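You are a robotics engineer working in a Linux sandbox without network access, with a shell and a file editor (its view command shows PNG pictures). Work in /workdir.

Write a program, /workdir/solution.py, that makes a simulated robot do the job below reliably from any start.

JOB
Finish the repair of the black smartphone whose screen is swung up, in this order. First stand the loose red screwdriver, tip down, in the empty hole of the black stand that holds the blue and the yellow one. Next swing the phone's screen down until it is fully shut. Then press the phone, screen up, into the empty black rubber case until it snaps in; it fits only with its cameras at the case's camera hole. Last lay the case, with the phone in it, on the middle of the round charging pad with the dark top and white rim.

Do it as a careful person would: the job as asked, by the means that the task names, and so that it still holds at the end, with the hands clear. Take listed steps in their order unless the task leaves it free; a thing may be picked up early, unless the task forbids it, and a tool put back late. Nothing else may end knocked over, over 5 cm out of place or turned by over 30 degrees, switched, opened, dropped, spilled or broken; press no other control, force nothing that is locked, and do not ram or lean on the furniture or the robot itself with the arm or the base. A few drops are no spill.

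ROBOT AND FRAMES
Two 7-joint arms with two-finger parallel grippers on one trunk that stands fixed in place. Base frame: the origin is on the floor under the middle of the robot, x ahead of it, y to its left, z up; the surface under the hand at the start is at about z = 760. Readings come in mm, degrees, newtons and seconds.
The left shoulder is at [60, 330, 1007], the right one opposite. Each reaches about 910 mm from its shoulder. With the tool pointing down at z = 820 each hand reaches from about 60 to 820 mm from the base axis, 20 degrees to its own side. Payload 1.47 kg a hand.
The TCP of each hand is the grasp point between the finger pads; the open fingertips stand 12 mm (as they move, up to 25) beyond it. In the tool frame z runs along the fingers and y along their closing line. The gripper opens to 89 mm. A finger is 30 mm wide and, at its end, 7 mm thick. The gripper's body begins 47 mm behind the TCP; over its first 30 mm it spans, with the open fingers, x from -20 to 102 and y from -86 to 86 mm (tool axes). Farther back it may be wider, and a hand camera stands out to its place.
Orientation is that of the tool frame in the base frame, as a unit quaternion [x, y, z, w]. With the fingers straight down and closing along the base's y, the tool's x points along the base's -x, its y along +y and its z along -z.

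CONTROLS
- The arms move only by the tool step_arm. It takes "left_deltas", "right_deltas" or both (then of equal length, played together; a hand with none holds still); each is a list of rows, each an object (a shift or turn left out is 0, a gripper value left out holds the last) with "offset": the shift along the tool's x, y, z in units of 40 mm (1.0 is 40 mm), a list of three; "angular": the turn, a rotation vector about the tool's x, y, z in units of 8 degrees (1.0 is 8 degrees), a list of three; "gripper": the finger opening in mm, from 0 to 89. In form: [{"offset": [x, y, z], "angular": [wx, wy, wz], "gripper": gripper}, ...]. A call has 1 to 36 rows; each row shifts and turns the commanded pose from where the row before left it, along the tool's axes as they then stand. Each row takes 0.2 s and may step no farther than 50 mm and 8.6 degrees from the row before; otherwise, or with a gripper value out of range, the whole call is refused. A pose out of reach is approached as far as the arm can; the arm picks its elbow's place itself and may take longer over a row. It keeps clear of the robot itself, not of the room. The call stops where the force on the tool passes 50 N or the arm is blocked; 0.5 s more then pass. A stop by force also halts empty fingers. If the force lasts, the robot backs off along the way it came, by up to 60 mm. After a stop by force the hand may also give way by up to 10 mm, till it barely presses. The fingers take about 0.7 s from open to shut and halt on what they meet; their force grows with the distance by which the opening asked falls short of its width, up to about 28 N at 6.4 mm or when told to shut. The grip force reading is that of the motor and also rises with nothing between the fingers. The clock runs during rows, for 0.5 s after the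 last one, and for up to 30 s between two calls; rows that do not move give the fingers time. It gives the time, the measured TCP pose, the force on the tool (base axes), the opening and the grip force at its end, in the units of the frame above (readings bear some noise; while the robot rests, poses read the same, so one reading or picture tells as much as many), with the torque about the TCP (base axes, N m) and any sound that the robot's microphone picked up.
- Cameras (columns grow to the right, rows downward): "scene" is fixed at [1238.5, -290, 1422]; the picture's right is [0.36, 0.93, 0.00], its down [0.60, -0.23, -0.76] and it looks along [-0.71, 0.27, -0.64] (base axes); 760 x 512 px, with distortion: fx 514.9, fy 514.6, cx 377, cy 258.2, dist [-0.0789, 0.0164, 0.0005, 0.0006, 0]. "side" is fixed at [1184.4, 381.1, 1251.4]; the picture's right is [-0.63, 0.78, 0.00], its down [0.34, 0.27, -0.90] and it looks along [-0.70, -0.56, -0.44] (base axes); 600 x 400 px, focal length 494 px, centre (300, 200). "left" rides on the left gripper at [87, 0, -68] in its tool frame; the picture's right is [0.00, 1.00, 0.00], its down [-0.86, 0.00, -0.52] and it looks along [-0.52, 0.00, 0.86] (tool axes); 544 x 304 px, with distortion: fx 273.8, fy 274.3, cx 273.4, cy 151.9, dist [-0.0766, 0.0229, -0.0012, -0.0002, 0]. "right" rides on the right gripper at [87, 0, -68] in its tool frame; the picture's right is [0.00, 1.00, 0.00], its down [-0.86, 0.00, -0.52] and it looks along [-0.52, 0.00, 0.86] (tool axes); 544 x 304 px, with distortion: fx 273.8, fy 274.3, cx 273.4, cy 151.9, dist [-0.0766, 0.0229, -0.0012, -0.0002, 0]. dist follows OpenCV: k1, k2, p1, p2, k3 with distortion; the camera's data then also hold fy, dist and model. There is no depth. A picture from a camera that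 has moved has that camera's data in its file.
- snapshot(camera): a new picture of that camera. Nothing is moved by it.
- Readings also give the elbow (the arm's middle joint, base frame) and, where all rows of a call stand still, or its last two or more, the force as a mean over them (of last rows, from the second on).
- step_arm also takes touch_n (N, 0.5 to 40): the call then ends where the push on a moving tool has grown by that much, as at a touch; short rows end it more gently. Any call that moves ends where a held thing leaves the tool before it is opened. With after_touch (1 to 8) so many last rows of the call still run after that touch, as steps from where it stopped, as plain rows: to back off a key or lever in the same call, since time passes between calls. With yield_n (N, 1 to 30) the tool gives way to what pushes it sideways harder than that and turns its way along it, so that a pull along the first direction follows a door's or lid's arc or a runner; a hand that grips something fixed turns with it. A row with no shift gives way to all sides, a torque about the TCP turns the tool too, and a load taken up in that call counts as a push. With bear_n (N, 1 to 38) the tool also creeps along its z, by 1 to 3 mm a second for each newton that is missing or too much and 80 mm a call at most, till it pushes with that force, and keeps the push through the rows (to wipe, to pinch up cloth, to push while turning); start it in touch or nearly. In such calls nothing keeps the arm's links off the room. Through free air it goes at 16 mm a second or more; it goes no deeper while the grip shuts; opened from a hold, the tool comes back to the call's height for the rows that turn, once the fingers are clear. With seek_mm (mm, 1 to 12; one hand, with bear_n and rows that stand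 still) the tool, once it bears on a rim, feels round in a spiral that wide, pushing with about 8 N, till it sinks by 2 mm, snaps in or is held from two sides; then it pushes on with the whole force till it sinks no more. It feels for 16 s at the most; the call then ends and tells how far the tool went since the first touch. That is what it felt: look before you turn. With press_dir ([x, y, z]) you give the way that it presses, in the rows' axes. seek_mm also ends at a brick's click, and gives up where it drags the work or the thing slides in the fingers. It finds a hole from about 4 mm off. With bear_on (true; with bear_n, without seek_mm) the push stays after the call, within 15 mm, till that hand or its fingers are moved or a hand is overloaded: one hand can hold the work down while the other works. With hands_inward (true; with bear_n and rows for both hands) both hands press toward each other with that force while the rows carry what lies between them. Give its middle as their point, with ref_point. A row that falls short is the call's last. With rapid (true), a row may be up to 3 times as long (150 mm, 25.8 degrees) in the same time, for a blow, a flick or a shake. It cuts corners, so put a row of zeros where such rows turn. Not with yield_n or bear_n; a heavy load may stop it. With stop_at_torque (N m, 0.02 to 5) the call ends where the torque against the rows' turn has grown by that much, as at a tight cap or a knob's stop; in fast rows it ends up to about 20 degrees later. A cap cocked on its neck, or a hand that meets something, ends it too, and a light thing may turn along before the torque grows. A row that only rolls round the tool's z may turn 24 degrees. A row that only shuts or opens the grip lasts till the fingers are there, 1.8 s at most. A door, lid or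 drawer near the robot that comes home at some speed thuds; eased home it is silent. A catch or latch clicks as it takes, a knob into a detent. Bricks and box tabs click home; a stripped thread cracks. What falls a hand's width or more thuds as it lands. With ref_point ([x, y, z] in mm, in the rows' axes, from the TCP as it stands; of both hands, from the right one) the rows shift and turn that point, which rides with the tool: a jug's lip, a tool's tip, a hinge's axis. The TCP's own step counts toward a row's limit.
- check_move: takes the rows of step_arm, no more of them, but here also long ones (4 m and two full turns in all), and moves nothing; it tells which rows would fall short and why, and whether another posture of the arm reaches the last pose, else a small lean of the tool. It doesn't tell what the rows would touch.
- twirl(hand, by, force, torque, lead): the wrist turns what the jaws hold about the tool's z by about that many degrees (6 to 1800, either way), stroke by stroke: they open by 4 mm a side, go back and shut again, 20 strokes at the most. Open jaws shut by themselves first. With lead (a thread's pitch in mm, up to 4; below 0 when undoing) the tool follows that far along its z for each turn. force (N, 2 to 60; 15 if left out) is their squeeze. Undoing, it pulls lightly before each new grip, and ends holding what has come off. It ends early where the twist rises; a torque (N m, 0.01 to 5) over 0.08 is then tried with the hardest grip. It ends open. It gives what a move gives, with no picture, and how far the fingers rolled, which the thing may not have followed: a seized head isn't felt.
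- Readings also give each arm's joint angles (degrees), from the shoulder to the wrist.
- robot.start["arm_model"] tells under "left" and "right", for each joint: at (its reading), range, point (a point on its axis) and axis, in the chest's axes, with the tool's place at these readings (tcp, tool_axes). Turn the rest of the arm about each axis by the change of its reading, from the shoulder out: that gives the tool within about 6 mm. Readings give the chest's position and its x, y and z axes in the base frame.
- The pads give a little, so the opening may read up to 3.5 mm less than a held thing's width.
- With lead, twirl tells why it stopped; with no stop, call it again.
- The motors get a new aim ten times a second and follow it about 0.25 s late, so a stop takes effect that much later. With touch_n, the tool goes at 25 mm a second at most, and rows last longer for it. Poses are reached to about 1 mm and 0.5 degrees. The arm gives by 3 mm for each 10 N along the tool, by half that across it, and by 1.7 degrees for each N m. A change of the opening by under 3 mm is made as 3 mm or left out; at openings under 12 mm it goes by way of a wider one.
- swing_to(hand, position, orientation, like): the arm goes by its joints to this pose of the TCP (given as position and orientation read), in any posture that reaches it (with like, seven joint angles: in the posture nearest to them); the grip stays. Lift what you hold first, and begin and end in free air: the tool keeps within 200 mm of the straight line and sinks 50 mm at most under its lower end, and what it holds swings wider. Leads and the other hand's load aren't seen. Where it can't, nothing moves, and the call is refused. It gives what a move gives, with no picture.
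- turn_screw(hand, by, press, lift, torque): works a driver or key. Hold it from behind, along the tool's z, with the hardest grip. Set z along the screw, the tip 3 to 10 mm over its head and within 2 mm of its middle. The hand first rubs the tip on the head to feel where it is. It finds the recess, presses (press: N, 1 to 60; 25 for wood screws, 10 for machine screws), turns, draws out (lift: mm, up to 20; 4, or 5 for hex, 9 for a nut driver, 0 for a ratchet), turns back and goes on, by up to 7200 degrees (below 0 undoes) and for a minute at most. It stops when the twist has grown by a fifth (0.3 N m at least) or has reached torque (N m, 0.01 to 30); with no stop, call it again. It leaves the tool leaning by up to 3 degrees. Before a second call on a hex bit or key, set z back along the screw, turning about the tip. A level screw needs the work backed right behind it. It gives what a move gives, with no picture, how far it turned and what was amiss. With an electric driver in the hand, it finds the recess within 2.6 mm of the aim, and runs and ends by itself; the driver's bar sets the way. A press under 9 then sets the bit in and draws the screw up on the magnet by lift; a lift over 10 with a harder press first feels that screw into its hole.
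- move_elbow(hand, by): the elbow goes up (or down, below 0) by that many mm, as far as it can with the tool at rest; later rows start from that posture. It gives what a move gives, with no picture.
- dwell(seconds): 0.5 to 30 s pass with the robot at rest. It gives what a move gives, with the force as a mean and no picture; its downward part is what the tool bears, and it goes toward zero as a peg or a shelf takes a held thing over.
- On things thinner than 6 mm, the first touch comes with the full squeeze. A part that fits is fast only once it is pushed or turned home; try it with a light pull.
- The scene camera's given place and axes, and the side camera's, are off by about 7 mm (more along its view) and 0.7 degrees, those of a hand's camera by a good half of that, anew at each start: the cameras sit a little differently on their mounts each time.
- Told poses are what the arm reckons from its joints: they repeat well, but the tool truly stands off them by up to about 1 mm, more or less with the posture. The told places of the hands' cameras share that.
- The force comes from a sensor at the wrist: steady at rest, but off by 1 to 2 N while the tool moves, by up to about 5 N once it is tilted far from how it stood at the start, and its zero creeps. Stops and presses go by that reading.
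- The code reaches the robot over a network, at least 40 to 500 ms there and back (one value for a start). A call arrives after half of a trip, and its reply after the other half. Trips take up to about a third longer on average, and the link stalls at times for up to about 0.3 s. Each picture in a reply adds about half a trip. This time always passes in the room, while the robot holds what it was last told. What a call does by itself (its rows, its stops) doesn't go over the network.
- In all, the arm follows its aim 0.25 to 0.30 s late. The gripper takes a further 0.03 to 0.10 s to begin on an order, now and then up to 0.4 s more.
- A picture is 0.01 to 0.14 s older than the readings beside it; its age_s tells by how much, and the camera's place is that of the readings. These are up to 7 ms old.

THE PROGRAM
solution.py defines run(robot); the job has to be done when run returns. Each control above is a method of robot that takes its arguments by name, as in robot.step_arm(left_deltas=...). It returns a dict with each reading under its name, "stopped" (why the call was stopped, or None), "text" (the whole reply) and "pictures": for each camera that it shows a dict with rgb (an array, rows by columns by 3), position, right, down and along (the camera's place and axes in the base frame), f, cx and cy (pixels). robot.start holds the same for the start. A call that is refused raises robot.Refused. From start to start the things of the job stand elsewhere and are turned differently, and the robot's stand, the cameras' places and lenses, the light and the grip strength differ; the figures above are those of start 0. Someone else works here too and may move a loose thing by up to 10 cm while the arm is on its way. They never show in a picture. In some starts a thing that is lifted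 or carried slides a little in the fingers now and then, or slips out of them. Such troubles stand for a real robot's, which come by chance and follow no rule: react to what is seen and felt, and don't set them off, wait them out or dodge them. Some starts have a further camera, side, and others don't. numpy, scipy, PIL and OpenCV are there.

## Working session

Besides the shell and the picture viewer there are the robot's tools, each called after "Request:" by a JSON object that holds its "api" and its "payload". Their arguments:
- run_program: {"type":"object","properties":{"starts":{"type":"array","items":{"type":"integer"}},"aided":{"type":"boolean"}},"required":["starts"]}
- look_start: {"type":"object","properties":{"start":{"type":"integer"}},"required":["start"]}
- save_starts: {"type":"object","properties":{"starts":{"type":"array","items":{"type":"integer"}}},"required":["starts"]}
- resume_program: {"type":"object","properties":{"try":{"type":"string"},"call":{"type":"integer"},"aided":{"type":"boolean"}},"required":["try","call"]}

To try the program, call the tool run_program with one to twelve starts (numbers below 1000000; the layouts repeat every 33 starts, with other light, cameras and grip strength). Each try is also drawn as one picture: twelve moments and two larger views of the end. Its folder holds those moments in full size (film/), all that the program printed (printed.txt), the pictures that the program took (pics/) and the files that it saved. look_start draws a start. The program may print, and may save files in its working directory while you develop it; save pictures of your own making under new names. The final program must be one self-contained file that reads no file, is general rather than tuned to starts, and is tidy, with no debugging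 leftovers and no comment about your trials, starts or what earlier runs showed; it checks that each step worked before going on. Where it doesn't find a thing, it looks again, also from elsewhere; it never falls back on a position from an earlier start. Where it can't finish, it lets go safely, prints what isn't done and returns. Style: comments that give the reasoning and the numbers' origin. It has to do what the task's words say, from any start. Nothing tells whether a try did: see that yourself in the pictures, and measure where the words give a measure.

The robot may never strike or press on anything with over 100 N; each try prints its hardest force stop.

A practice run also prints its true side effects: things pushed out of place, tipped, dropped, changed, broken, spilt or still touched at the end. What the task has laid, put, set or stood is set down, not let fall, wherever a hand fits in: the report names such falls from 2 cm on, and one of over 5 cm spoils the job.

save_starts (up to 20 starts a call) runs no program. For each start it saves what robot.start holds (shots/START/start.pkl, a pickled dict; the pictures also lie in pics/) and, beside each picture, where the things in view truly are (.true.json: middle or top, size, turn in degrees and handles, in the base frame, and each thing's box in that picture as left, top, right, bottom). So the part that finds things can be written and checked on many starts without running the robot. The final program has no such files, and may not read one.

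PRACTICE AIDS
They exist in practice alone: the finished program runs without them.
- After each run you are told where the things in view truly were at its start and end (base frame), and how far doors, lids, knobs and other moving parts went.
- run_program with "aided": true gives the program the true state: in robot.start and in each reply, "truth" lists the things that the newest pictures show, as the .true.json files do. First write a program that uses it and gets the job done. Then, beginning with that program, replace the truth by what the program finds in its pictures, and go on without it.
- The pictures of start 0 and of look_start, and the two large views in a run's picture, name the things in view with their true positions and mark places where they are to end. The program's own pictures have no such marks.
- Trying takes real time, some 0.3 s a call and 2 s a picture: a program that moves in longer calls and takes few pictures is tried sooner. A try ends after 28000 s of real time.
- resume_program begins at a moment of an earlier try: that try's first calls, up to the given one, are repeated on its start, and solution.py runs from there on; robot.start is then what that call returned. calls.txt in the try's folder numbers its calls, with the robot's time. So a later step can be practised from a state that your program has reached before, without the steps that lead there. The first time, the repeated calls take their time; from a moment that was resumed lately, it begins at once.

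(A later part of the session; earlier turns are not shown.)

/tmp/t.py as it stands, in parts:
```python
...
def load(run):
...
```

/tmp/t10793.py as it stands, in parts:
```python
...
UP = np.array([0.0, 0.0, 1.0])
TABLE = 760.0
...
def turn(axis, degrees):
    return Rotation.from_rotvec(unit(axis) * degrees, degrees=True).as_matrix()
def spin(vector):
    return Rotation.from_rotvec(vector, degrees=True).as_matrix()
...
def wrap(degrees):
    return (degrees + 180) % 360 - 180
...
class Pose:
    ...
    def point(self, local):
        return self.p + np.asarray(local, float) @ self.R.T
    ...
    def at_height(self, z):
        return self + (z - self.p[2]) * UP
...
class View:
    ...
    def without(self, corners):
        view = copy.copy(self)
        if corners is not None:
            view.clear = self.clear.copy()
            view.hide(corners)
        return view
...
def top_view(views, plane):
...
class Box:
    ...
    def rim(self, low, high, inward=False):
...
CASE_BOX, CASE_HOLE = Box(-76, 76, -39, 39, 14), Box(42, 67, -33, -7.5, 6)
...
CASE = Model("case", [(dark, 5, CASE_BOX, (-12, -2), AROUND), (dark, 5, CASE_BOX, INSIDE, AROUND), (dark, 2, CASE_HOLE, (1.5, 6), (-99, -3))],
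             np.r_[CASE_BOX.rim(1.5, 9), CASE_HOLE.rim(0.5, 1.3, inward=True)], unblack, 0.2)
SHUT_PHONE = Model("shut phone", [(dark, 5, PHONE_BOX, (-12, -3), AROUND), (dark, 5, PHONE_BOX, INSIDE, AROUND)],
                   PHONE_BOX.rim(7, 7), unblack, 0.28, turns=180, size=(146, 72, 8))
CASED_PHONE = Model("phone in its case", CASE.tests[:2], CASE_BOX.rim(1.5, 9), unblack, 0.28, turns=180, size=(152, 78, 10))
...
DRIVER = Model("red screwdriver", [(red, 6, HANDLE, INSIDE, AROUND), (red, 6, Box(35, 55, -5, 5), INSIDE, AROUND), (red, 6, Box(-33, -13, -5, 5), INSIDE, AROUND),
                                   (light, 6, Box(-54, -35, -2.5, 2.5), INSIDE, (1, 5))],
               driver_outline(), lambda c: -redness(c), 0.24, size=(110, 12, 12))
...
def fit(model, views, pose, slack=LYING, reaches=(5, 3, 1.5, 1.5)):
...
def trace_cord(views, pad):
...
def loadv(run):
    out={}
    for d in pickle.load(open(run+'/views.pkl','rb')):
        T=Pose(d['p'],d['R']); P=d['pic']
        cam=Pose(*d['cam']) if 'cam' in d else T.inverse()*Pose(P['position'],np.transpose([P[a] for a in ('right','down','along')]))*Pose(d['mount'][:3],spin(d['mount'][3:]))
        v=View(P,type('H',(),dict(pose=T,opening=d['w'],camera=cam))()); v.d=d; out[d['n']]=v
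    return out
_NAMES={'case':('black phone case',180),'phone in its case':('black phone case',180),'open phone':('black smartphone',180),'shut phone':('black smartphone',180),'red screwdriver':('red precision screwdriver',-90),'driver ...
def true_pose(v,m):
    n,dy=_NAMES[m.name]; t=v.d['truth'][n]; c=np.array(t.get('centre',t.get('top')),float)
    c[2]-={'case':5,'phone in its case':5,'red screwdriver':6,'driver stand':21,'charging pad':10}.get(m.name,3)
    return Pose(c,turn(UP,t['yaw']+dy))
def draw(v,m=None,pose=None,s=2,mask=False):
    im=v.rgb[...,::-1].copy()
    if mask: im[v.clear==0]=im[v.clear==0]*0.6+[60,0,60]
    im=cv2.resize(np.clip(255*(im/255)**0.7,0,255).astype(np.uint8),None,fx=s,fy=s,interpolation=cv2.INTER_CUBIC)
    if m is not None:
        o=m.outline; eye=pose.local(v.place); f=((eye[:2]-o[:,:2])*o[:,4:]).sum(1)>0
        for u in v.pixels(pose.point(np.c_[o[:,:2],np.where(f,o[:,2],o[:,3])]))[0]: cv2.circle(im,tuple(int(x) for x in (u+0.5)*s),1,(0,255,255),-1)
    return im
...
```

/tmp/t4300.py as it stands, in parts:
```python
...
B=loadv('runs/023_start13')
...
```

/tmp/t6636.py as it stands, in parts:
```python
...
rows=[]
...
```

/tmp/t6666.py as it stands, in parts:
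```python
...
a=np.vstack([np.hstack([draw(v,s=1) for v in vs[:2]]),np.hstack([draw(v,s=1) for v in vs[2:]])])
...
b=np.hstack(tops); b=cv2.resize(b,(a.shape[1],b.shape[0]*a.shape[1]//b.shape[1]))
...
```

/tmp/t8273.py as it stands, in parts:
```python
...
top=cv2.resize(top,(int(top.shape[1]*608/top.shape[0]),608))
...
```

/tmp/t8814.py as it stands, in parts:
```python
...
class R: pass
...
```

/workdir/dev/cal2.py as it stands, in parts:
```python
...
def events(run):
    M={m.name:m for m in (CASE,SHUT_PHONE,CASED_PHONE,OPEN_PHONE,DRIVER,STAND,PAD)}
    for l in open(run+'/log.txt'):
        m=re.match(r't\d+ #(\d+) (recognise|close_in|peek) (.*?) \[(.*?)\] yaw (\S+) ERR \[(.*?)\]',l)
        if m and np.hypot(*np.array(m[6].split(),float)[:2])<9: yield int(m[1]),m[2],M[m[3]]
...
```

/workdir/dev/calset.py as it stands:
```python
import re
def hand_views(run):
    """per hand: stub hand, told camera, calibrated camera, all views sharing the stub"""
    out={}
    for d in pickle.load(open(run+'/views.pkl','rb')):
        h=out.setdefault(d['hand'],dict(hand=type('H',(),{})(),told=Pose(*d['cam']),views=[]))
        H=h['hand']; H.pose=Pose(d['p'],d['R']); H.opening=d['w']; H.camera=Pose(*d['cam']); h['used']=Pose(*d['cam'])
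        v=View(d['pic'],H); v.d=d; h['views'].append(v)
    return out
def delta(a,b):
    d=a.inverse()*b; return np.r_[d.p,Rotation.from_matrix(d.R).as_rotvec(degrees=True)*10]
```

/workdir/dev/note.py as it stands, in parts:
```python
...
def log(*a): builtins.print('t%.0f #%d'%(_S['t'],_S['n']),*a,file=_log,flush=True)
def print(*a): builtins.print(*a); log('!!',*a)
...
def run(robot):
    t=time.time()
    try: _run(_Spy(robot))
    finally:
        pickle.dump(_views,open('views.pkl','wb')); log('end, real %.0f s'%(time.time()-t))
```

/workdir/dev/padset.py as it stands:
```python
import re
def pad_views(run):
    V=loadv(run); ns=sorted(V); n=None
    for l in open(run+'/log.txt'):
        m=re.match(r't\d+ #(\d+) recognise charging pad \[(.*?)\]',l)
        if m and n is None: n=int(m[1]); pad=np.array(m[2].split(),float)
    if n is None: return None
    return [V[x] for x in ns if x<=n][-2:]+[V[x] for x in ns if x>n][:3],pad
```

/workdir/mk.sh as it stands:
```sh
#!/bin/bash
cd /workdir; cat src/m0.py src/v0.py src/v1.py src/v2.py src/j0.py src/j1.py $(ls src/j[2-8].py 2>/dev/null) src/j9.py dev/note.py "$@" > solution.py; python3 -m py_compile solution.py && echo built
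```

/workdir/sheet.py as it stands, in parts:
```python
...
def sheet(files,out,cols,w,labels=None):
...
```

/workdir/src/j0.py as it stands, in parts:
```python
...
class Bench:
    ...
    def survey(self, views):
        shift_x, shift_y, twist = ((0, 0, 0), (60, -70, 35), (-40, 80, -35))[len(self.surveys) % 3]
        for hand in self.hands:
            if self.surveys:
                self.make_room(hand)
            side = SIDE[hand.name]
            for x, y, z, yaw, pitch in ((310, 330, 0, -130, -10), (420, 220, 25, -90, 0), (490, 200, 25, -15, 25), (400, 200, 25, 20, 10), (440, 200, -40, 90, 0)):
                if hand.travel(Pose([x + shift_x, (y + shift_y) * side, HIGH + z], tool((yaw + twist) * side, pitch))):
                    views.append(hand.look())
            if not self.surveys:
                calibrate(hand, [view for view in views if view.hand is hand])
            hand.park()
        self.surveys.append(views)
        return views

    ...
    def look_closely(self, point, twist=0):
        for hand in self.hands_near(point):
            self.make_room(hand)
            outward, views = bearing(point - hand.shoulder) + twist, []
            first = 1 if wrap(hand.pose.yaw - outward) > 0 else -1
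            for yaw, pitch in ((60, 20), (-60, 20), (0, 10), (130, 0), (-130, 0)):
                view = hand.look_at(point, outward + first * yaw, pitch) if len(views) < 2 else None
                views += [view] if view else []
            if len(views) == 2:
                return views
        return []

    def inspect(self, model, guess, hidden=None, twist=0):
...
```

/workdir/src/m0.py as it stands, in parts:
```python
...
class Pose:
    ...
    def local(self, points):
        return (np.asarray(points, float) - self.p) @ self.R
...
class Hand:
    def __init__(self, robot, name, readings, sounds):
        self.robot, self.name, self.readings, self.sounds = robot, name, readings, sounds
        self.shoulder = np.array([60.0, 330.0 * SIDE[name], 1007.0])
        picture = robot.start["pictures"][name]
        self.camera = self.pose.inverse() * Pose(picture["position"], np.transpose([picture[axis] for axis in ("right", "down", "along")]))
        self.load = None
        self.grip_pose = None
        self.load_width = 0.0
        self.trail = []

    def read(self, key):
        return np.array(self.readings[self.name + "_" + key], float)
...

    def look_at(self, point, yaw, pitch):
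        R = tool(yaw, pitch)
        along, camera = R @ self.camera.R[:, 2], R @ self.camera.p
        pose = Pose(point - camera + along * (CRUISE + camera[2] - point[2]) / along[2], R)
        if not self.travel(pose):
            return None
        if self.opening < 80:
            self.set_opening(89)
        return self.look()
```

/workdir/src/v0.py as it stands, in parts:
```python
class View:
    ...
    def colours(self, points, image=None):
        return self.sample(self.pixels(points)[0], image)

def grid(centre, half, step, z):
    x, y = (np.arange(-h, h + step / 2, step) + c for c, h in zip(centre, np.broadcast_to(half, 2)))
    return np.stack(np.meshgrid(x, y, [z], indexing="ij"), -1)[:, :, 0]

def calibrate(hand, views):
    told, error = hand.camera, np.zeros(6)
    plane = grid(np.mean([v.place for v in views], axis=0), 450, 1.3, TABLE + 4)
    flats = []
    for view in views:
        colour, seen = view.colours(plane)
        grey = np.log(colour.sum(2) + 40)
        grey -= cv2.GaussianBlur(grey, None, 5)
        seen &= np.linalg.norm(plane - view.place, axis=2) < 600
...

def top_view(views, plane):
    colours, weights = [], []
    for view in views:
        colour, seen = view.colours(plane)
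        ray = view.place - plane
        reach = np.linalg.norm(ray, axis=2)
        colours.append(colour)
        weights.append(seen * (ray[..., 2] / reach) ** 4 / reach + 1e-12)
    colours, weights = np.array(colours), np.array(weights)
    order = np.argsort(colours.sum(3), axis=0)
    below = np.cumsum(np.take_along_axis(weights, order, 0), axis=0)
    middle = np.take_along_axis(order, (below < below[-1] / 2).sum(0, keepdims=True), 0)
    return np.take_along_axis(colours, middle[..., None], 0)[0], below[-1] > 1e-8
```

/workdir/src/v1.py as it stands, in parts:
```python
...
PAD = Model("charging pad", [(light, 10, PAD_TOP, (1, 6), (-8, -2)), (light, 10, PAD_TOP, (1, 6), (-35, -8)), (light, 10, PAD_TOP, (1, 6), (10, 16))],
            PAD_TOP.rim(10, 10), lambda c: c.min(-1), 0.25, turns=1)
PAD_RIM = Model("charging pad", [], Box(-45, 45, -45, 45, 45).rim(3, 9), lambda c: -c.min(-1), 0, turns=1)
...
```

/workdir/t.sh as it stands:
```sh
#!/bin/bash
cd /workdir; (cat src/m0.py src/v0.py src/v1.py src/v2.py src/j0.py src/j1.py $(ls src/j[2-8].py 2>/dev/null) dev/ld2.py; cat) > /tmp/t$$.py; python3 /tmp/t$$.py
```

```bash
cd /workdir && ls /tmp/cal_* | xargs -n1 basename | tr '\n' ' '; cat > dev/cal3.py <<'EOF'
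def solve(h,P,wh=0.1,h0=6.5,prior=0.5,cap=250,fs=0.4):
    H,told,V=h['hand'],h['told'],h['views']
    if not P: return told
    Ra=np.concatenate([np.tile(V[j].tool_pose.R,(len(a[:cap]),1,1)) for j,i,a,b in P]); Rb=np.concatenate([np.tile(V[i].tool_pose.R,(len(a[:cap]),1,1)) for j,i,a,b in P])
    pa=np.concatenate([np.tile(V[j].tool_pose.p,(len(a[:cap]),1)) for j,i,a,b in P]); pb=np.concatenate([np.tile(V[i].tool_pose.p,(len(a[:cap]),1)) for j,i,a,b in P])
    A=np.concatenate([a[:cap] for j,i,a,b in P]); B=np.concatenate([b[:cap] for j,i,a,b in P])
    def misses(g):
        c=told*Pose(g[:3],spin(g[3:]))
        ra=np.einsum('nij,nj->ni',Ra,A@c.R.T); rb=np.einsum('nij,nj->ni',Rb,B@c.R.T); ea=pa+Ra@c.p; base=pb+Rb@c.p-ea
        ac=np.cross(ra,rb); size=np.linalg.norm(ac,axis=1)
        height=ea[:,2]+ra[:,2]*(np.cross(base,rb)*ac).sum(1)/size**2-TABLE
        return np.r_[g/[4,4,4,.4,.4,.4]*prior,(ac*base).sum(1)/size,(height-h0)*wh]
    g=np.zeros(6)
    for s in (2.0,fs): g=least_squares(misses,g,loss='cauchy',f_scale=s,x_scale=[4,4,4,.4,.4,.4],ftol=1e-5).x
    return told*Pose(g[:3],spin(g[3:]))
def flat_truth(v,m):
    t=v.d['truth'].get(_NAMES[m.name][0])
    if not t: return None
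    p=true_pose(v,m)
    if abs(p.p[2]-TABLE)>1.5 or (t.get('tilt') or 0) not in (0,1,90,89): return None
    return p.at_height(TABLE)
def evaluate(run,variants):
    cv2.setNumThreads(1)
    HV=hand_views(run); C=pickle.load(open('/tmp/cal_'+run[5:]+'.pkl','rb')); rows=[]; seen=set()
    for n,kind,m in events(run):
        name,i=max(((k,max([i for i,v in enumerate(h['views']) if v.d['n']<=n],default=-1)) for k,h in HV.items()),key=lambda e:HV[e[0]]['views'][e[1]].d['n'] if e[1]>=0 else -1)
        h=HV[name]; V=h['views']; vs=V[i-1:i+1] if kind=='recognise' or (kind=='peek' and m is CASE) else V[i:i+1]
        tp=flat_truth(vs[-1],m)
        if tp is None or i>44 or (kind,m.name,name) in seen and kind!='close_in': continue
        seen.add((kind,m.name,name))
        if vs[0].d['load']:
            L={x.name:x for x in (SHUT_PHONE,CASED_PHONE,DRIVER)}
            vs=[v.without((v.tool_pose*Pose(*v.d['grip'])).point(L[v.d['load']].hull)) for v in vs]
        r=dict(run=run[5:],kind=kind,m=m.name,hand=name,i=i,z=vs[-1].tool_pose.p[2])
        for key,f in variants.items():
            h['hand'].camera=f(h,C[name],i)
            pose,s=fit(CASED_PHONE if kind=='peek' and m is CASE else m,vs,tp,reaches=(6,4,2,1.5,1.5)); r[key]=(*(pose.p-tp.p)[:2],wrap(pose.yaw-tp.yaw),s)
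        rows.append(r)
    return rows
_cache={}
def variant(sel,**kw):
    def f(h,c,i):
        V=h['views']; P=[p for p in c['pairs'] if sel(p,c['ns'],i,V)]
        k=(id(h),h['told'].p.tobytes(),len(P),id(sel),str(kw))
        if k not in _cache: _cache[k]=solve(h,P,**kw)
        return _cache[k]
    return f
def report(rows,variants):
    for kind in ('recognise','close_in','peek'):
        for key in variants:
            A=np.array([r[key] for r in rows if r['kind']==kind]); e=np.hypot(A[:,0],A[:,1])
            print('%-10s %-10s n=%d rms %.2f p90 %.2f max %.1f support mean %.3f p10 %.2f min %.2f'%(kind,key,len(A),np.sqrt((e**2).mean()),np.percentile(e,90),e.max(),A[:,3].mean(),np.percentile(A[:,3],10),A[:,3].min()))
RUNS=['runs/'+f[9:-4] for f in sorted(glob.glob('/tmp/cal_*.pkl'))]
hi=lambda p,V:min(V[p[0]].tool_pose.p[2],V[p[1]].tool_pose.p[2])>TABLE+180
EOF
(cat dev/calset.py dev/cal2.py dev/cal3.py; cat <<'EOF'
import multiprocessing,time
VAR={'used':lambda h,c,i:h['used'],
 'survey':variant(lambda p,ns,i,V:p[1]<ns),
 'high':variant(lambda p,ns,i,V:p[1]<=min(i,22) and hi(p,V),cap=80),
 'all':variant(lambda p,ns,i,V:p[1]<=min(i,22),cap=80)}
def job(r): return evaluate(r,VAR)
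t=time.time()
with multiprocessing.Pool(2) as p: rows=sum(p.map(job,RUNS,1),[])
print(time.time()-t); report(rows,VAR); pickle.dump(rows,open('/tmp/rows.pkl','wb'))
EOF
) | OMP_NUM_THREADS=1 ./t.sh
```

```text
cal_034_start15.pkl cal_034_start21.pkl cal_034_start25.pkl cal_034_start28.pkl cal_034_start29.pkl cal_034_start30.pkl cal_039_start46.pkl cal_039_start48.pkl cal_039_start53.pkl cal_039_start56.pkl cal_039_start57.pkl cal_039_start58.pkl cal_040_start36.pkl cal_040_start48.pkl cal_040_start50.pkl cal_040_start51.pkl cal_040_start54.pkl cal_040_start61.pkl 24.405294179916382
recognise  used       n=95 rms 1.02 p90 1.62 max 2.8 support mean 0.865 p10 0.68 min 0.54
recognise  survey     n=95 rms 1.35 p90 1.78 max 6.4 support mean 0.824 p10 0.64 min 0.30
recognise  high       n=95 rms 0.72 p90 1.06 max 1.7 support mean 0.925 p10 0.83 min 0.74
recognise  all        n=95 rms 0.71 p90 1.07 max 1.7 support mean 0.924 p10 0.83 min 0.74
close_in   used       n=147 rms 1.61 p90 2.76 max 4.6 support mean 0.901 p10 0.77 min 0.45
close_in   survey     n=147 rms 2.12 p90 4.02 max 6.0 support mean 0.903 p10 0.76 min 0.45
close_in   high       n=147 rms 0.96 p90 1.46 max 1.9 support mean 0.915 p10 0.80 min 0.45
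close_in   all        n=147 rms 0.95 p90 1.48 max 1.9 support mean 0.915 p10 0.81 min 0.45
peek       used       n=23 rms 1.67 p90 2.41 max 3.4 support mean 0.959 p10 0.93 min 0.72
peek       survey     n=23 rms 2.36 p90 3.90 max 4.6 support mean 0.963 p10 0.93 min 0.82
peek       high       n=23 rms 1.28 p90 1.78 max 2.2 support mean 0.974 p10 0.94 min 0.85
peek       all        n=23 rms 1.23 p90 1.63 max 2.2 support mean 0.976 p10 0.94 min 0.85
```

```bash
cd /workdir && (cat dev/calset.py dev/cal2.py dev/cal3.py; cat <<'EOF'
import multiprocessing,time
sel=lambda p,ns,i,V:p[1]<=min(i,22) and hi(p,V)
VAR={'high':variant(sel,cap=80),
 'wh.04':variant(sel,cap=80,wh=0.04),
 'wh0':variant(sel,cap=80,wh=0.0),
 'h5':variant(sel,cap=80,h0=4.5),
 'h8':variant(sel,cap=80,h0=8.5),
 'cap250':variant(sel,cap=250),
 'fs.8':variant(sel,cap=80,fs=0.8),
 'n16':variant(lambda p,ns,i,V:p[1]<=min(i,14) and hi(p,V),cap=80),
 'n44':variant(lambda p,ns,i,V:p[1]<=i and hi(p,V),cap=80)}
def job(r): return evaluate(r,VAR)
t=time.time()
with multiprocessing.Pool(2) as p: rows=sum(p.map(job,RUNS,1),[])
print(time.time()-t); report(rows,VAR); pickle.dump(rows,open('/tmp/rows.pkl','wb'))
EOF
) | OMP_NUM_THREADS=1 ./t.sh
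```

```text
69.11612129211426
recognise  high       n=95 rms 0.72 p90 1.06 max 1.7 support mean 0.925 p10 0.83 min 0.74
recognise  wh.04      n=95 rms 0.75 p90 1.13 max 1.8 support mean 0.925 p10 0.82 min 0.72
recognise  wh0        n=95 rms 0.75 p90 1.16 max 1.8 support mean 0.922 p10 0.82 min 0.71
recognise  h5         n=95 rms 0.81 p90 1.28 max 1.8 support mean 0.913 p10 0.79 min 0.63
recognise  h8         n=95 rms 0.68 p90 1.03 max 1.8 support mean 0.926 p10 0.83 min 0.76
recognise  cap250     n=95 rms 0.72 p90 1.07 max 1.7 support mean 0.924 p10 0.83 min 0.74
recognise  fs.8       n=95 rms 0.73 p90 1.10 max 1.6 support mean 0.924 p10 0.82 min 0.71
recognise  n16        n=95 rms 0.72 p90 1.05 max 1.7 support mean 0.922 p10 0.83 min 0.74
recognise  n44        n=95 rms 0.72 p90 1.06 max 1.7 support mean 0.924 p10 0.83 min 0.74
close_in   high       n=147 rms 0.96 p90 1.46 max 1.9 support mean 0.915 p10 0.80 min 0.45
close_in   wh.04      n=147 rms 0.90 p90 1.41 max 1.8 support mean 0.912 p10 0.80 min 0.45
close_in   wh0        n=147 rms 0.95 p90 1.53 max 2.1 support mean 0.906 p10 0.79 min 0.45
close_in   h5         n=147 rms 1.09 p90 1.87 max 2.9 support mean 0.917 p10 0.79 min 0.45
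close_in   h8         n=147 rms 1.03 p90 1.54 max 2.4 support mean 0.904 p10 0.79 min 0.47
close_in   cap250     n=147 rms 0.97 p90 1.47 max 2.0 support mean 0.913 p10 0.80 min 0.45
close_in   fs.8       n=147 rms 0.90 p90 1.33 max 2.2 support mean 0.914 p10 0.80 min 0.45
close_in   n16        n=147 rms 1.00 p90 1.58 max 2.1 support mean 0.911 p10 0.80 min 0.45
close_in   n44        n=147 rms 0.95 p90 1.44 max 1.9 support mean 0.915 p10 0.80 min 0.45
peek       high       n=23 rms 1.27 p90 1.78 max 2.2 support mean 0.974 p10 0.94 min 0.85
peek       wh.04      n=23 rms 1.28 p90 1.92 max 2.2 support mean 0.976 p10 0.94 min 0.85
peek       wh0        n=23 rms 1.31 p90 2.08 max 2.5 support mean 0.976 p10 0.94 min 0.85
peek       h5         n=23 rms 1.50 p90 2.22 max 3.0 support mean 0.975 p10 0.94 min 0.85
peek       h8         n=23 rms 1.23 p90 1.98 max 2.1 support mean 0.976 p10 0.94 min 0.85
peek       cap250     n=23 rms 1.28 p90 1.79 max 2.1 support mean 0.973 p10 0.94 min 0.85
peek       fs.8       n=23 rms 1.27 p90 1.85 max 2.1 support mean 0.974 p10 0.94 min 0.85
peek       n16        n=23 rms 1.23 p90 1.74 max 2.1 support mean 0.974 p10 0.94 min 0.84
peek       n44        n=23 rms 1.28 p90 1.86 max 2.2 support mean 0.974 p10 0.94 min 0.85
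```

```bash
cd /workdir && python3 - <<'EOF'
s=open('src/v0.py').read()
a=s.index('def calibrate'); b=s.index('def top_view')
s=s[:a]+'''Flat = collections.namedtuple("Flat", "tool camera image seen")

class Calibration:
    STEP = 1.3
    PLANE = grid((480, 0), (420, 850), STEP, TABLE + 4)
    SPREAD = np.array([4, 4, 4, 0.4, 0.4, 0.4])

    def __init__(self, told):
        self.told, self.flats, self.matches = told, [], []

    def flatten(self, view):
        colour, seen = view.colours(self.PLANE)
        grey = np.log(colour.sum(2) + 40)
        grey -= cv2.GaussianBlur(grey, None, 5)
        seen &= np.linalg.norm(self.PLANE - view.place, axis=2) < 600
        return Flat(view.tool_pose, Pose(view.place, view.axes), np.clip(128 + 150 * grey, 0, 255).astype(np.uint8),
                    cv2.erode(seen.astype(np.uint8), np.ones((17, 17))))

    def match(self, a, b):
        here = cv2.goodFeaturesToTrack(a.image, 200, 0.05, 8, mask=a.seen & b.seen, blockSize=7)
        if here is None or np.linalg.norm(a.camera.p - b.camera.p) < 40:
            return
        there = cv2.calcOpticalFlowPyrLK(a.image, b.image, here, None, winSize=(15, 15), maxLevel=2)[0]
        back = cv2.calcOpticalFlowPyrLK(b.image, a.image, there, None, winSize=(15, 15), maxLevel=2)[0]
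        good = (np.linalg.norm(back - here, axis=2)[:, 0] < 0.3) & (np.linalg.norm(there - here, axis=2)[:, 0] < 15)
        rays = [flat.camera.local(self.PLANE[0, 0] + self.STEP * np.c_[spots[good, 0, ::-1], np.zeros(good.sum())])
                for flat, spots in ((a, here), (b, there))]
        self.matches.append((a.tool, b.tool, *rays))

    def camera(self, error):
        return self.told * Pose(error[:3], spin(error[3:]))

    def misses(self, error):
        camera, gaps = self.camera(error), [0.5 * error / self.SPREAD]
        for tool_a, tool_b, ray_a, ray_b in self.matches:
            a, b = tool_a * camera, tool_b * camera
            ray_a, ray_b, base = ray_a @ a.R.T, ray_b @ b.R.T, b.p - a.p
            across = np.cross(ray_a, ray_b)
            size = np.linalg.norm(across, axis=1)
            height = a.p[2] + ray_a[:, 2] * (np.cross(base, ray_b) * across).sum(1) / size ** 2 - TABLE
            gaps += [across @ base / size, (height - 7) * 0.07]
        return np.concatenate(gaps)

    def refine(self, views):
        for flat in map(self.flatten, views):
            for earlier in self.flats:
                self.match(earlier, flat)
            self.flats.append(flat)
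        error = np.zeros(6)
        for scale in (2.0, 0.5):
            error = least_squares(self.misses, error, loss="cauchy", f_scale=scale, x_scale=self.SPREAD, ftol=1e-5).x
        return self.camera(error)

'''+s[b:]
open('src/v0.py','w').write(s)
s=open('src/m0.py').read()
s=s.replace('''        self.load = None
        self.grip_pose = None
''','''        self.calibration = Calibration(self.camera)
        self.load = None
        self.grip_pose = None
''')
s=s.replace('''    def look_at(self''','''    def calibrate(self, views):
        if len(self.calibration.flats) < 18:
            self.camera = self.calibration.refine([view for view in views if view.hand is self])

    def look_at(self''')
open('src/m0.py','w').write(s)
s=open('src/j0.py').read()
s=s.replace('''            if not self.surveys:
                calibrate(hand, [view for view in views if view.hand is hand])
''','''            hand.calibrate(views)
''')
s=s.replace('''            if len(views) == 2:
                return views
''','''            if len(views) == 2:
                hand.calibrate(views)
                return views
''')
open('src/j0.py','w').write(s)
EOF
(cat dev/calset.py; cat <<'EOF'
import time
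for run in ['runs/040_start50','runs/040_start61']:
    h=hand_views(run)['left']; V=[v for v in h['views'] if not v.d['load'] and v.tool_pose.p[2]>TABLE+180]; H=h['hand']; H.camera=h['told']; C=Calibration(h['told'])
    for a,b in ((0,5),(5,7),(7,9),(9,11),(11,13),(13,15),(15,17)):
        t=time.time(); H.camera=C.refine(V[a:b]); print(b,delta(h['told'],H.camera),'%.1fs'%(time.time()-t),len(C.matches))
EOF
) | OMP_NUM_THREADS=1 ./t.sh
grep -B8 "didn't go into" runs/040_start50/log.txt | grep -v posture | sed -E 's/  +/ /g; s/\[ /[/g' | cut -c1-170; grep -E " way | down | slid | laid |peek charg" runs/040_start51/log.txt | sed -E 's/  +/ /g; s/\[ /[/g' | cut -c1-170
```

```text
5 [-3.3 -0.3 -1.6  6.7  1.6 -1. ] 1.2s 10
7 [-4.4 -2.1 -1.9  4.   2.8 -1.2] 0.6s 21
9 [-4.6 -2.3 -1.7  3.8  2.9 -0.7] 0.8s 35
11 [-4.5 -2.2 -1.9  3.7  2.8 -0.7] 1.0s 51
13 [-4.2 -2.3 -1.9  3.5  2.5 -0.7] 1.0s 71
15 [-4.1 -2.3 -1.8  3.6  2.3 -0.8] 1.1s 94
17 [-3.8 -2.2 -1.6  3.9  1.9 -0.5] 1.2s 121
5 [ 4.4  0.9 -3.5  0.3  2.  -1.1] 0.6s 10
7 [ 5.   0.3 -3.2 -0.4  1.  -0.9] 0.4s 20
9 [ 4.7  0.5 -3.1 -0.1  1.4 -1.2] 0.4s 32
11 [ 4.8  0.5 -3.4 -0.3  1.1 -1.8] 0.5s 49
13 [ 4.8  0.5 -3.4 -0.2  1.1 -1.8] 0.7s 72
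15 [ 4.9  0.9 -2.8  0.5  0.8 -1.9] 0.9s 99
17 [ 4.6  1.2 -2.6  0.8  1.4 -1.7] 1.0s 130
t284 #112 watch red screwdriver [414.8 214. 871.3] yaw -145.2 ERR [-0.4 0.7 -3.8] 178.8 tilt 1/89 0.83 [-2.7 0.2 -1.3]
t291 #116 peck red screwdriver [416.4 213.4 830.7] yaw 37.0 ERR [0.2 1.1 -3.2] 1.0 tilt 1/90 [0. 0.] False [0.3 -0.1 15.8] [0.3 0. -0.5]
t292 #118 inserted red screwdriver [416.6 213.8 827.6] yaw -12.2 ERR [0.4 1.5 -3.4] -48.2 tilt 0/90 [0.6 0.4 12.6] 0.5951734
t292 #118 !! Trying to stand the red screwdriver in its hole: the screwdriver didn't go into the hole.
t355 #163 way [2.5, 246.0, -18.0, 0.0, 84.0, 0.0, 51.0] 0 left bottle 62.27 80.27
t374 #175 peek charging pad [576.9 275.5 760. ] yaw -0.0 ERR [-1.1 2.5 -7. ] -0.0 tilt None/-0 0.95 [-0.2 2.5 0. ]
t379 #177 down phone in its case [611. 350.2 778.9] yaw -113.9 ERR [1. 4.2 0.9] 0.1 tilt 4/-0 True [-0.2 0.5 8.9] [-0.3 -1.1 -1.3]
t382 #179 slid phone in its case [600. 326.8 777.9] yaw -114.0 ERR [1.1 3.8 0.9] -0.0 tilt 4/0 True [23. 53.8 7.9] [-0.7 -1.3 -0.6]
t396 #187 laid phone in its case [599. 325.1 770.7] yaw -113.4 ERR [0.1 0.4 0.7] 0.6 tilt 6/7 6.6 green 0.0
t404 #191 laid phone in its case [598.9 325. 771. ] yaw -113.5 ERR [0.1 0.3 0.9] 0.5 tilt 6/7 6.66 green 0.0
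t442 #212 slid phone in its case [577.9 272.8 772.6] yaw -114.3 ERR [1.9 2.8 -2.4] -0.3 tilt 0/-0 False [0.9 -0.1 2.6] [-0.1 -0.8 -2.1]
t454 #220 laid phone in its case [576.4 271.7 770. ] yaw -113.9 ERR [-0.6 0.7 -2. ] 0.1 tilt 1/0 0.0 green 284.1279
```

```bash
cd /workdir && (cat dev/padset.py; cat <<'EOF'
run='runs/040_start51'
vs,pad=pad_views(run); top=pad+10*UP
cord=trace_cord(vs,top)
plane=grid(top,200,0.6,TABLE+8); im,_=top_view(vs,plane); im=np.clip(im[...,::-1],0,255).astype(np.uint8).copy()
px=lambda p:(int((p[1]-top[1]+200)/0.6),int((p[0]-top[0]+200)/0.6))
for p in cord: cv2.circle(im,px(p),1,(0,0,255) if p[2]<783.5 else (0,255,0),-1)
T=Pose([610,346,0],turn(UP,-114))
for p in T.point(CASE_BOX.rim(0,0)[:,:3]): cv2.circle(im,px(p),1,(255,255,0),-1)
V=loadv(run)
sheet([im,draw(V[175],s=1),draw(V[max(n for n in V if n<=187)],s=1)],'v/a.png',3,660)
near=cord[np.linalg.norm(cord[:,:2]-top[:2],axis=1)<45]; print((near-top)[::5].round())
EOF
) | ./t.sh
```

```text
[[-44.   8.  29.]
 [-39.   6.  30.]
 [-34.   6.  33.]
 [-28.   3.  33.]
 [-24.   2.  33.]
 [-19.   1.  33.]
 [-12.  -1.  32.]
 [ -7.  -5.  31.]
 [ -2.  -6.  31.]
 [  6. -10.  29.]
 [ 15. -15.  27.]
 [ 16. -13.  29.]
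 [ 21. -18.  26.]
 [ 26. -21.  26.]
 [ 31. -23.  26.]]
```

View /workdir/v/a.png

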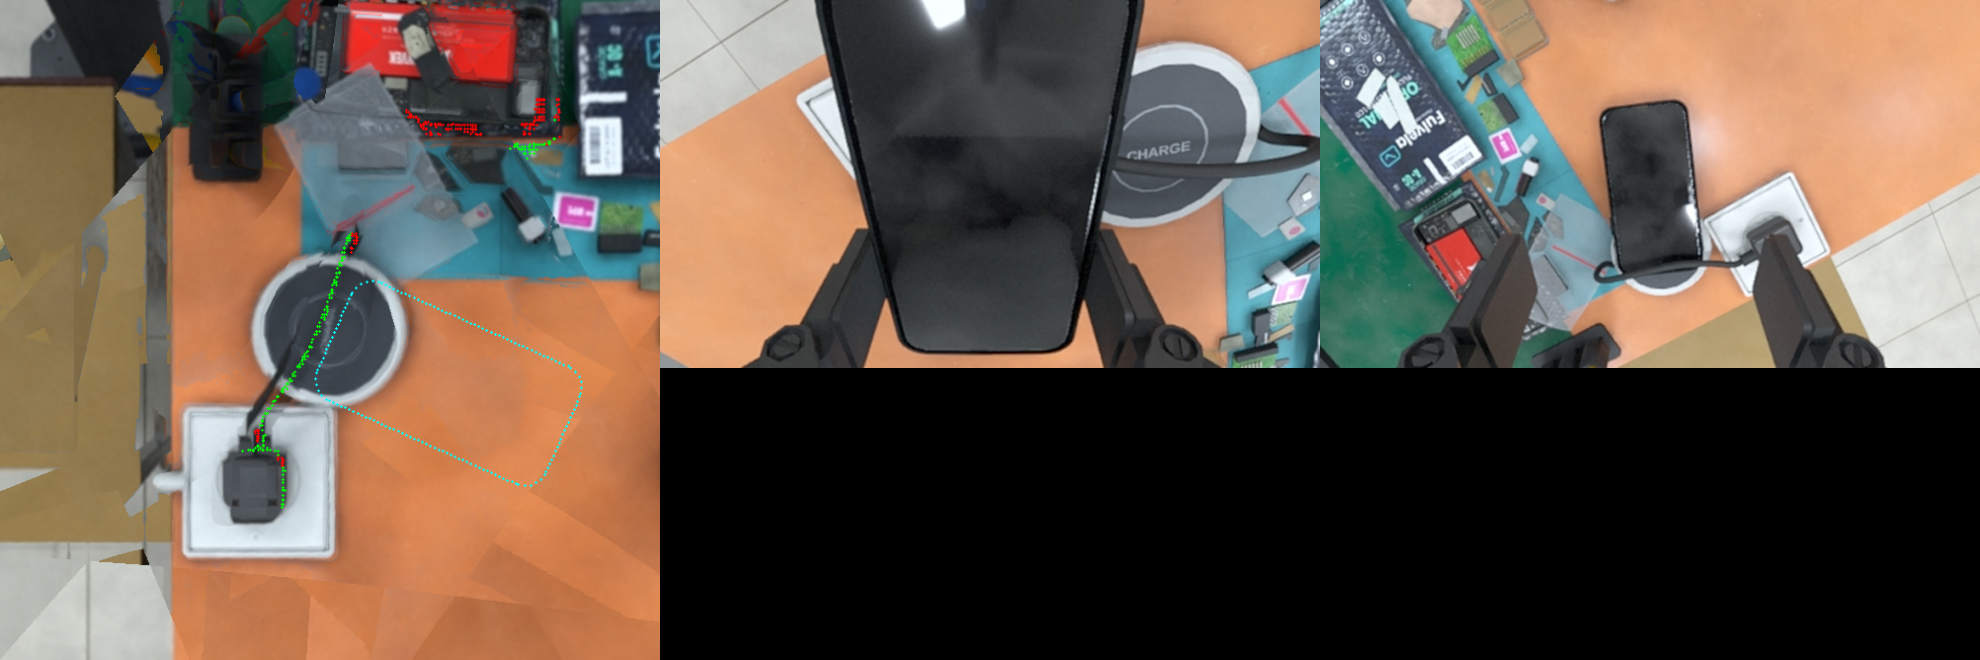

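```bash
cd /workdir && python3 - <<'EOF'
import re,glob,numpy as np,collections
T=collections.defaultdict(list);F=collections.defaultdict(list)
for f in sorted(glob.glob('runs/0[34]*/log.txt'))+sorted(glob.glob('runs/02[4-9]*/log.txt')):
    for l in open(f):
        m=re.match(r't\d+ #(\d+) recognise (.*?) \[(.*?)\] yaw (\S+) ERR \[(.*?)\] (\S+) tilt \S+ 2 (\S+) (\S+)$',l)
        if m:
            e=np.array(m[5].split(),float); (T if np.hypot(*e[:2])<6 and abs(float(m[6]))<8 else F)[m[2]].append((float(m[7]),float(m[8]),f[5:-8]))
for k in T:
    s=sorted({(a,r) for a,b,r in T[k]}); print(k,len(s),'lowest true scores',s[:5]); print('    false',sorted([(round(a*b*b,2),a,r) for a,b,r in F[k]])[::-1][:5])
EOF
```

```text
driver stand 152 lowest true scores [(0.48, '036_start28'), (0.49, '037_start28'), (0.5, '036_start28'), (0.51, '034_start28'), (0.51, '037_start28')]
    false []
open phone 65 lowest true scores [(0.31, '025_start1'), (0.32, '040_start61'), (0.36, '034_start25'), (0.37, '040_start51'), (0.39, '025_start3')]
    false [(0.04, 0.13, '025_start3'), (0.02, 0.17, '036_start28'), (0.02, 0.14, '037_start28'), (0.02, 0.14, '036_start28'), (0.02, 0.13, '037_start17')]
case 70 lowest true scores [(0.32, '031_start4'), (0.36, '031_start4'), (0.39, '031_start4'), (0.39, '032_start4'), (0.4, '028_start4')]
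    false [(0.13, 0.44, '031_start6'), (0.13, 0.43, '031_start6'), (0.13, 0.41, '031_start6'), (0.12, 0.41, '031_start6'), (0.08, 0.37, '031_start8')]
shut phone 78 lowest true scores [(0.25, '032_start4'), (0.29, '031_start6'), (0.38, '031_start9'), (0.42, '031_start12'), (0.54, '028_start6')]
    false [(0.28, 0.3, '031_start14'), (0.23, 0.3, '031_start14'), (0.17, 0.51, '031_start5'), (0.13, 0.4, '028_start7'), (0.13, 0.37, '031_start8')]
charging pad 59 lowest true scores [(0.31, '040_start50'), (0.32, '040_start50'), (0.33, '040_start50'), (0.34, '040_start50'), (0.35, '040_start50')]
    false []
phone in its case 96 lowest true scores [(0.45, '032_start4'), (0.46, '032_start4'), (0.47, '040_start61'), (0.5, '031_start9'), (0.5, '032_start4')]
    false [(0.14, 0.37, '031_start5'), (0.14, 0.37, '031_start5'), (0.13, 0.36, '031_start5'), (0.13, 0.35, '031_start5'), (0.12, 0.34, '031_start5')]
red screwdriver 101 lowest true scores [(0.49, '036_start30'), (0.5, '036_start30'), (0.5, '037_start17'), (0.51, '036_start30'), (0.52, '037_start17')]
    false [(0.82, 0.82, '028_start5'), (0.72, 0.76, '037_start28'), (0.72, 0.76, '034_start25'), (0.72, 0.73, '034_start25'), (0.71, 0.75, '034_start29')]
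```

```bash
cd /workdir && sed -i 's/lambda c: c.min(-1), 0.25, turns=1)/lambda c: c.min(-1), 0.16, turns=1)/' src/v1.py && ./mk.sh
```

```text
built
```

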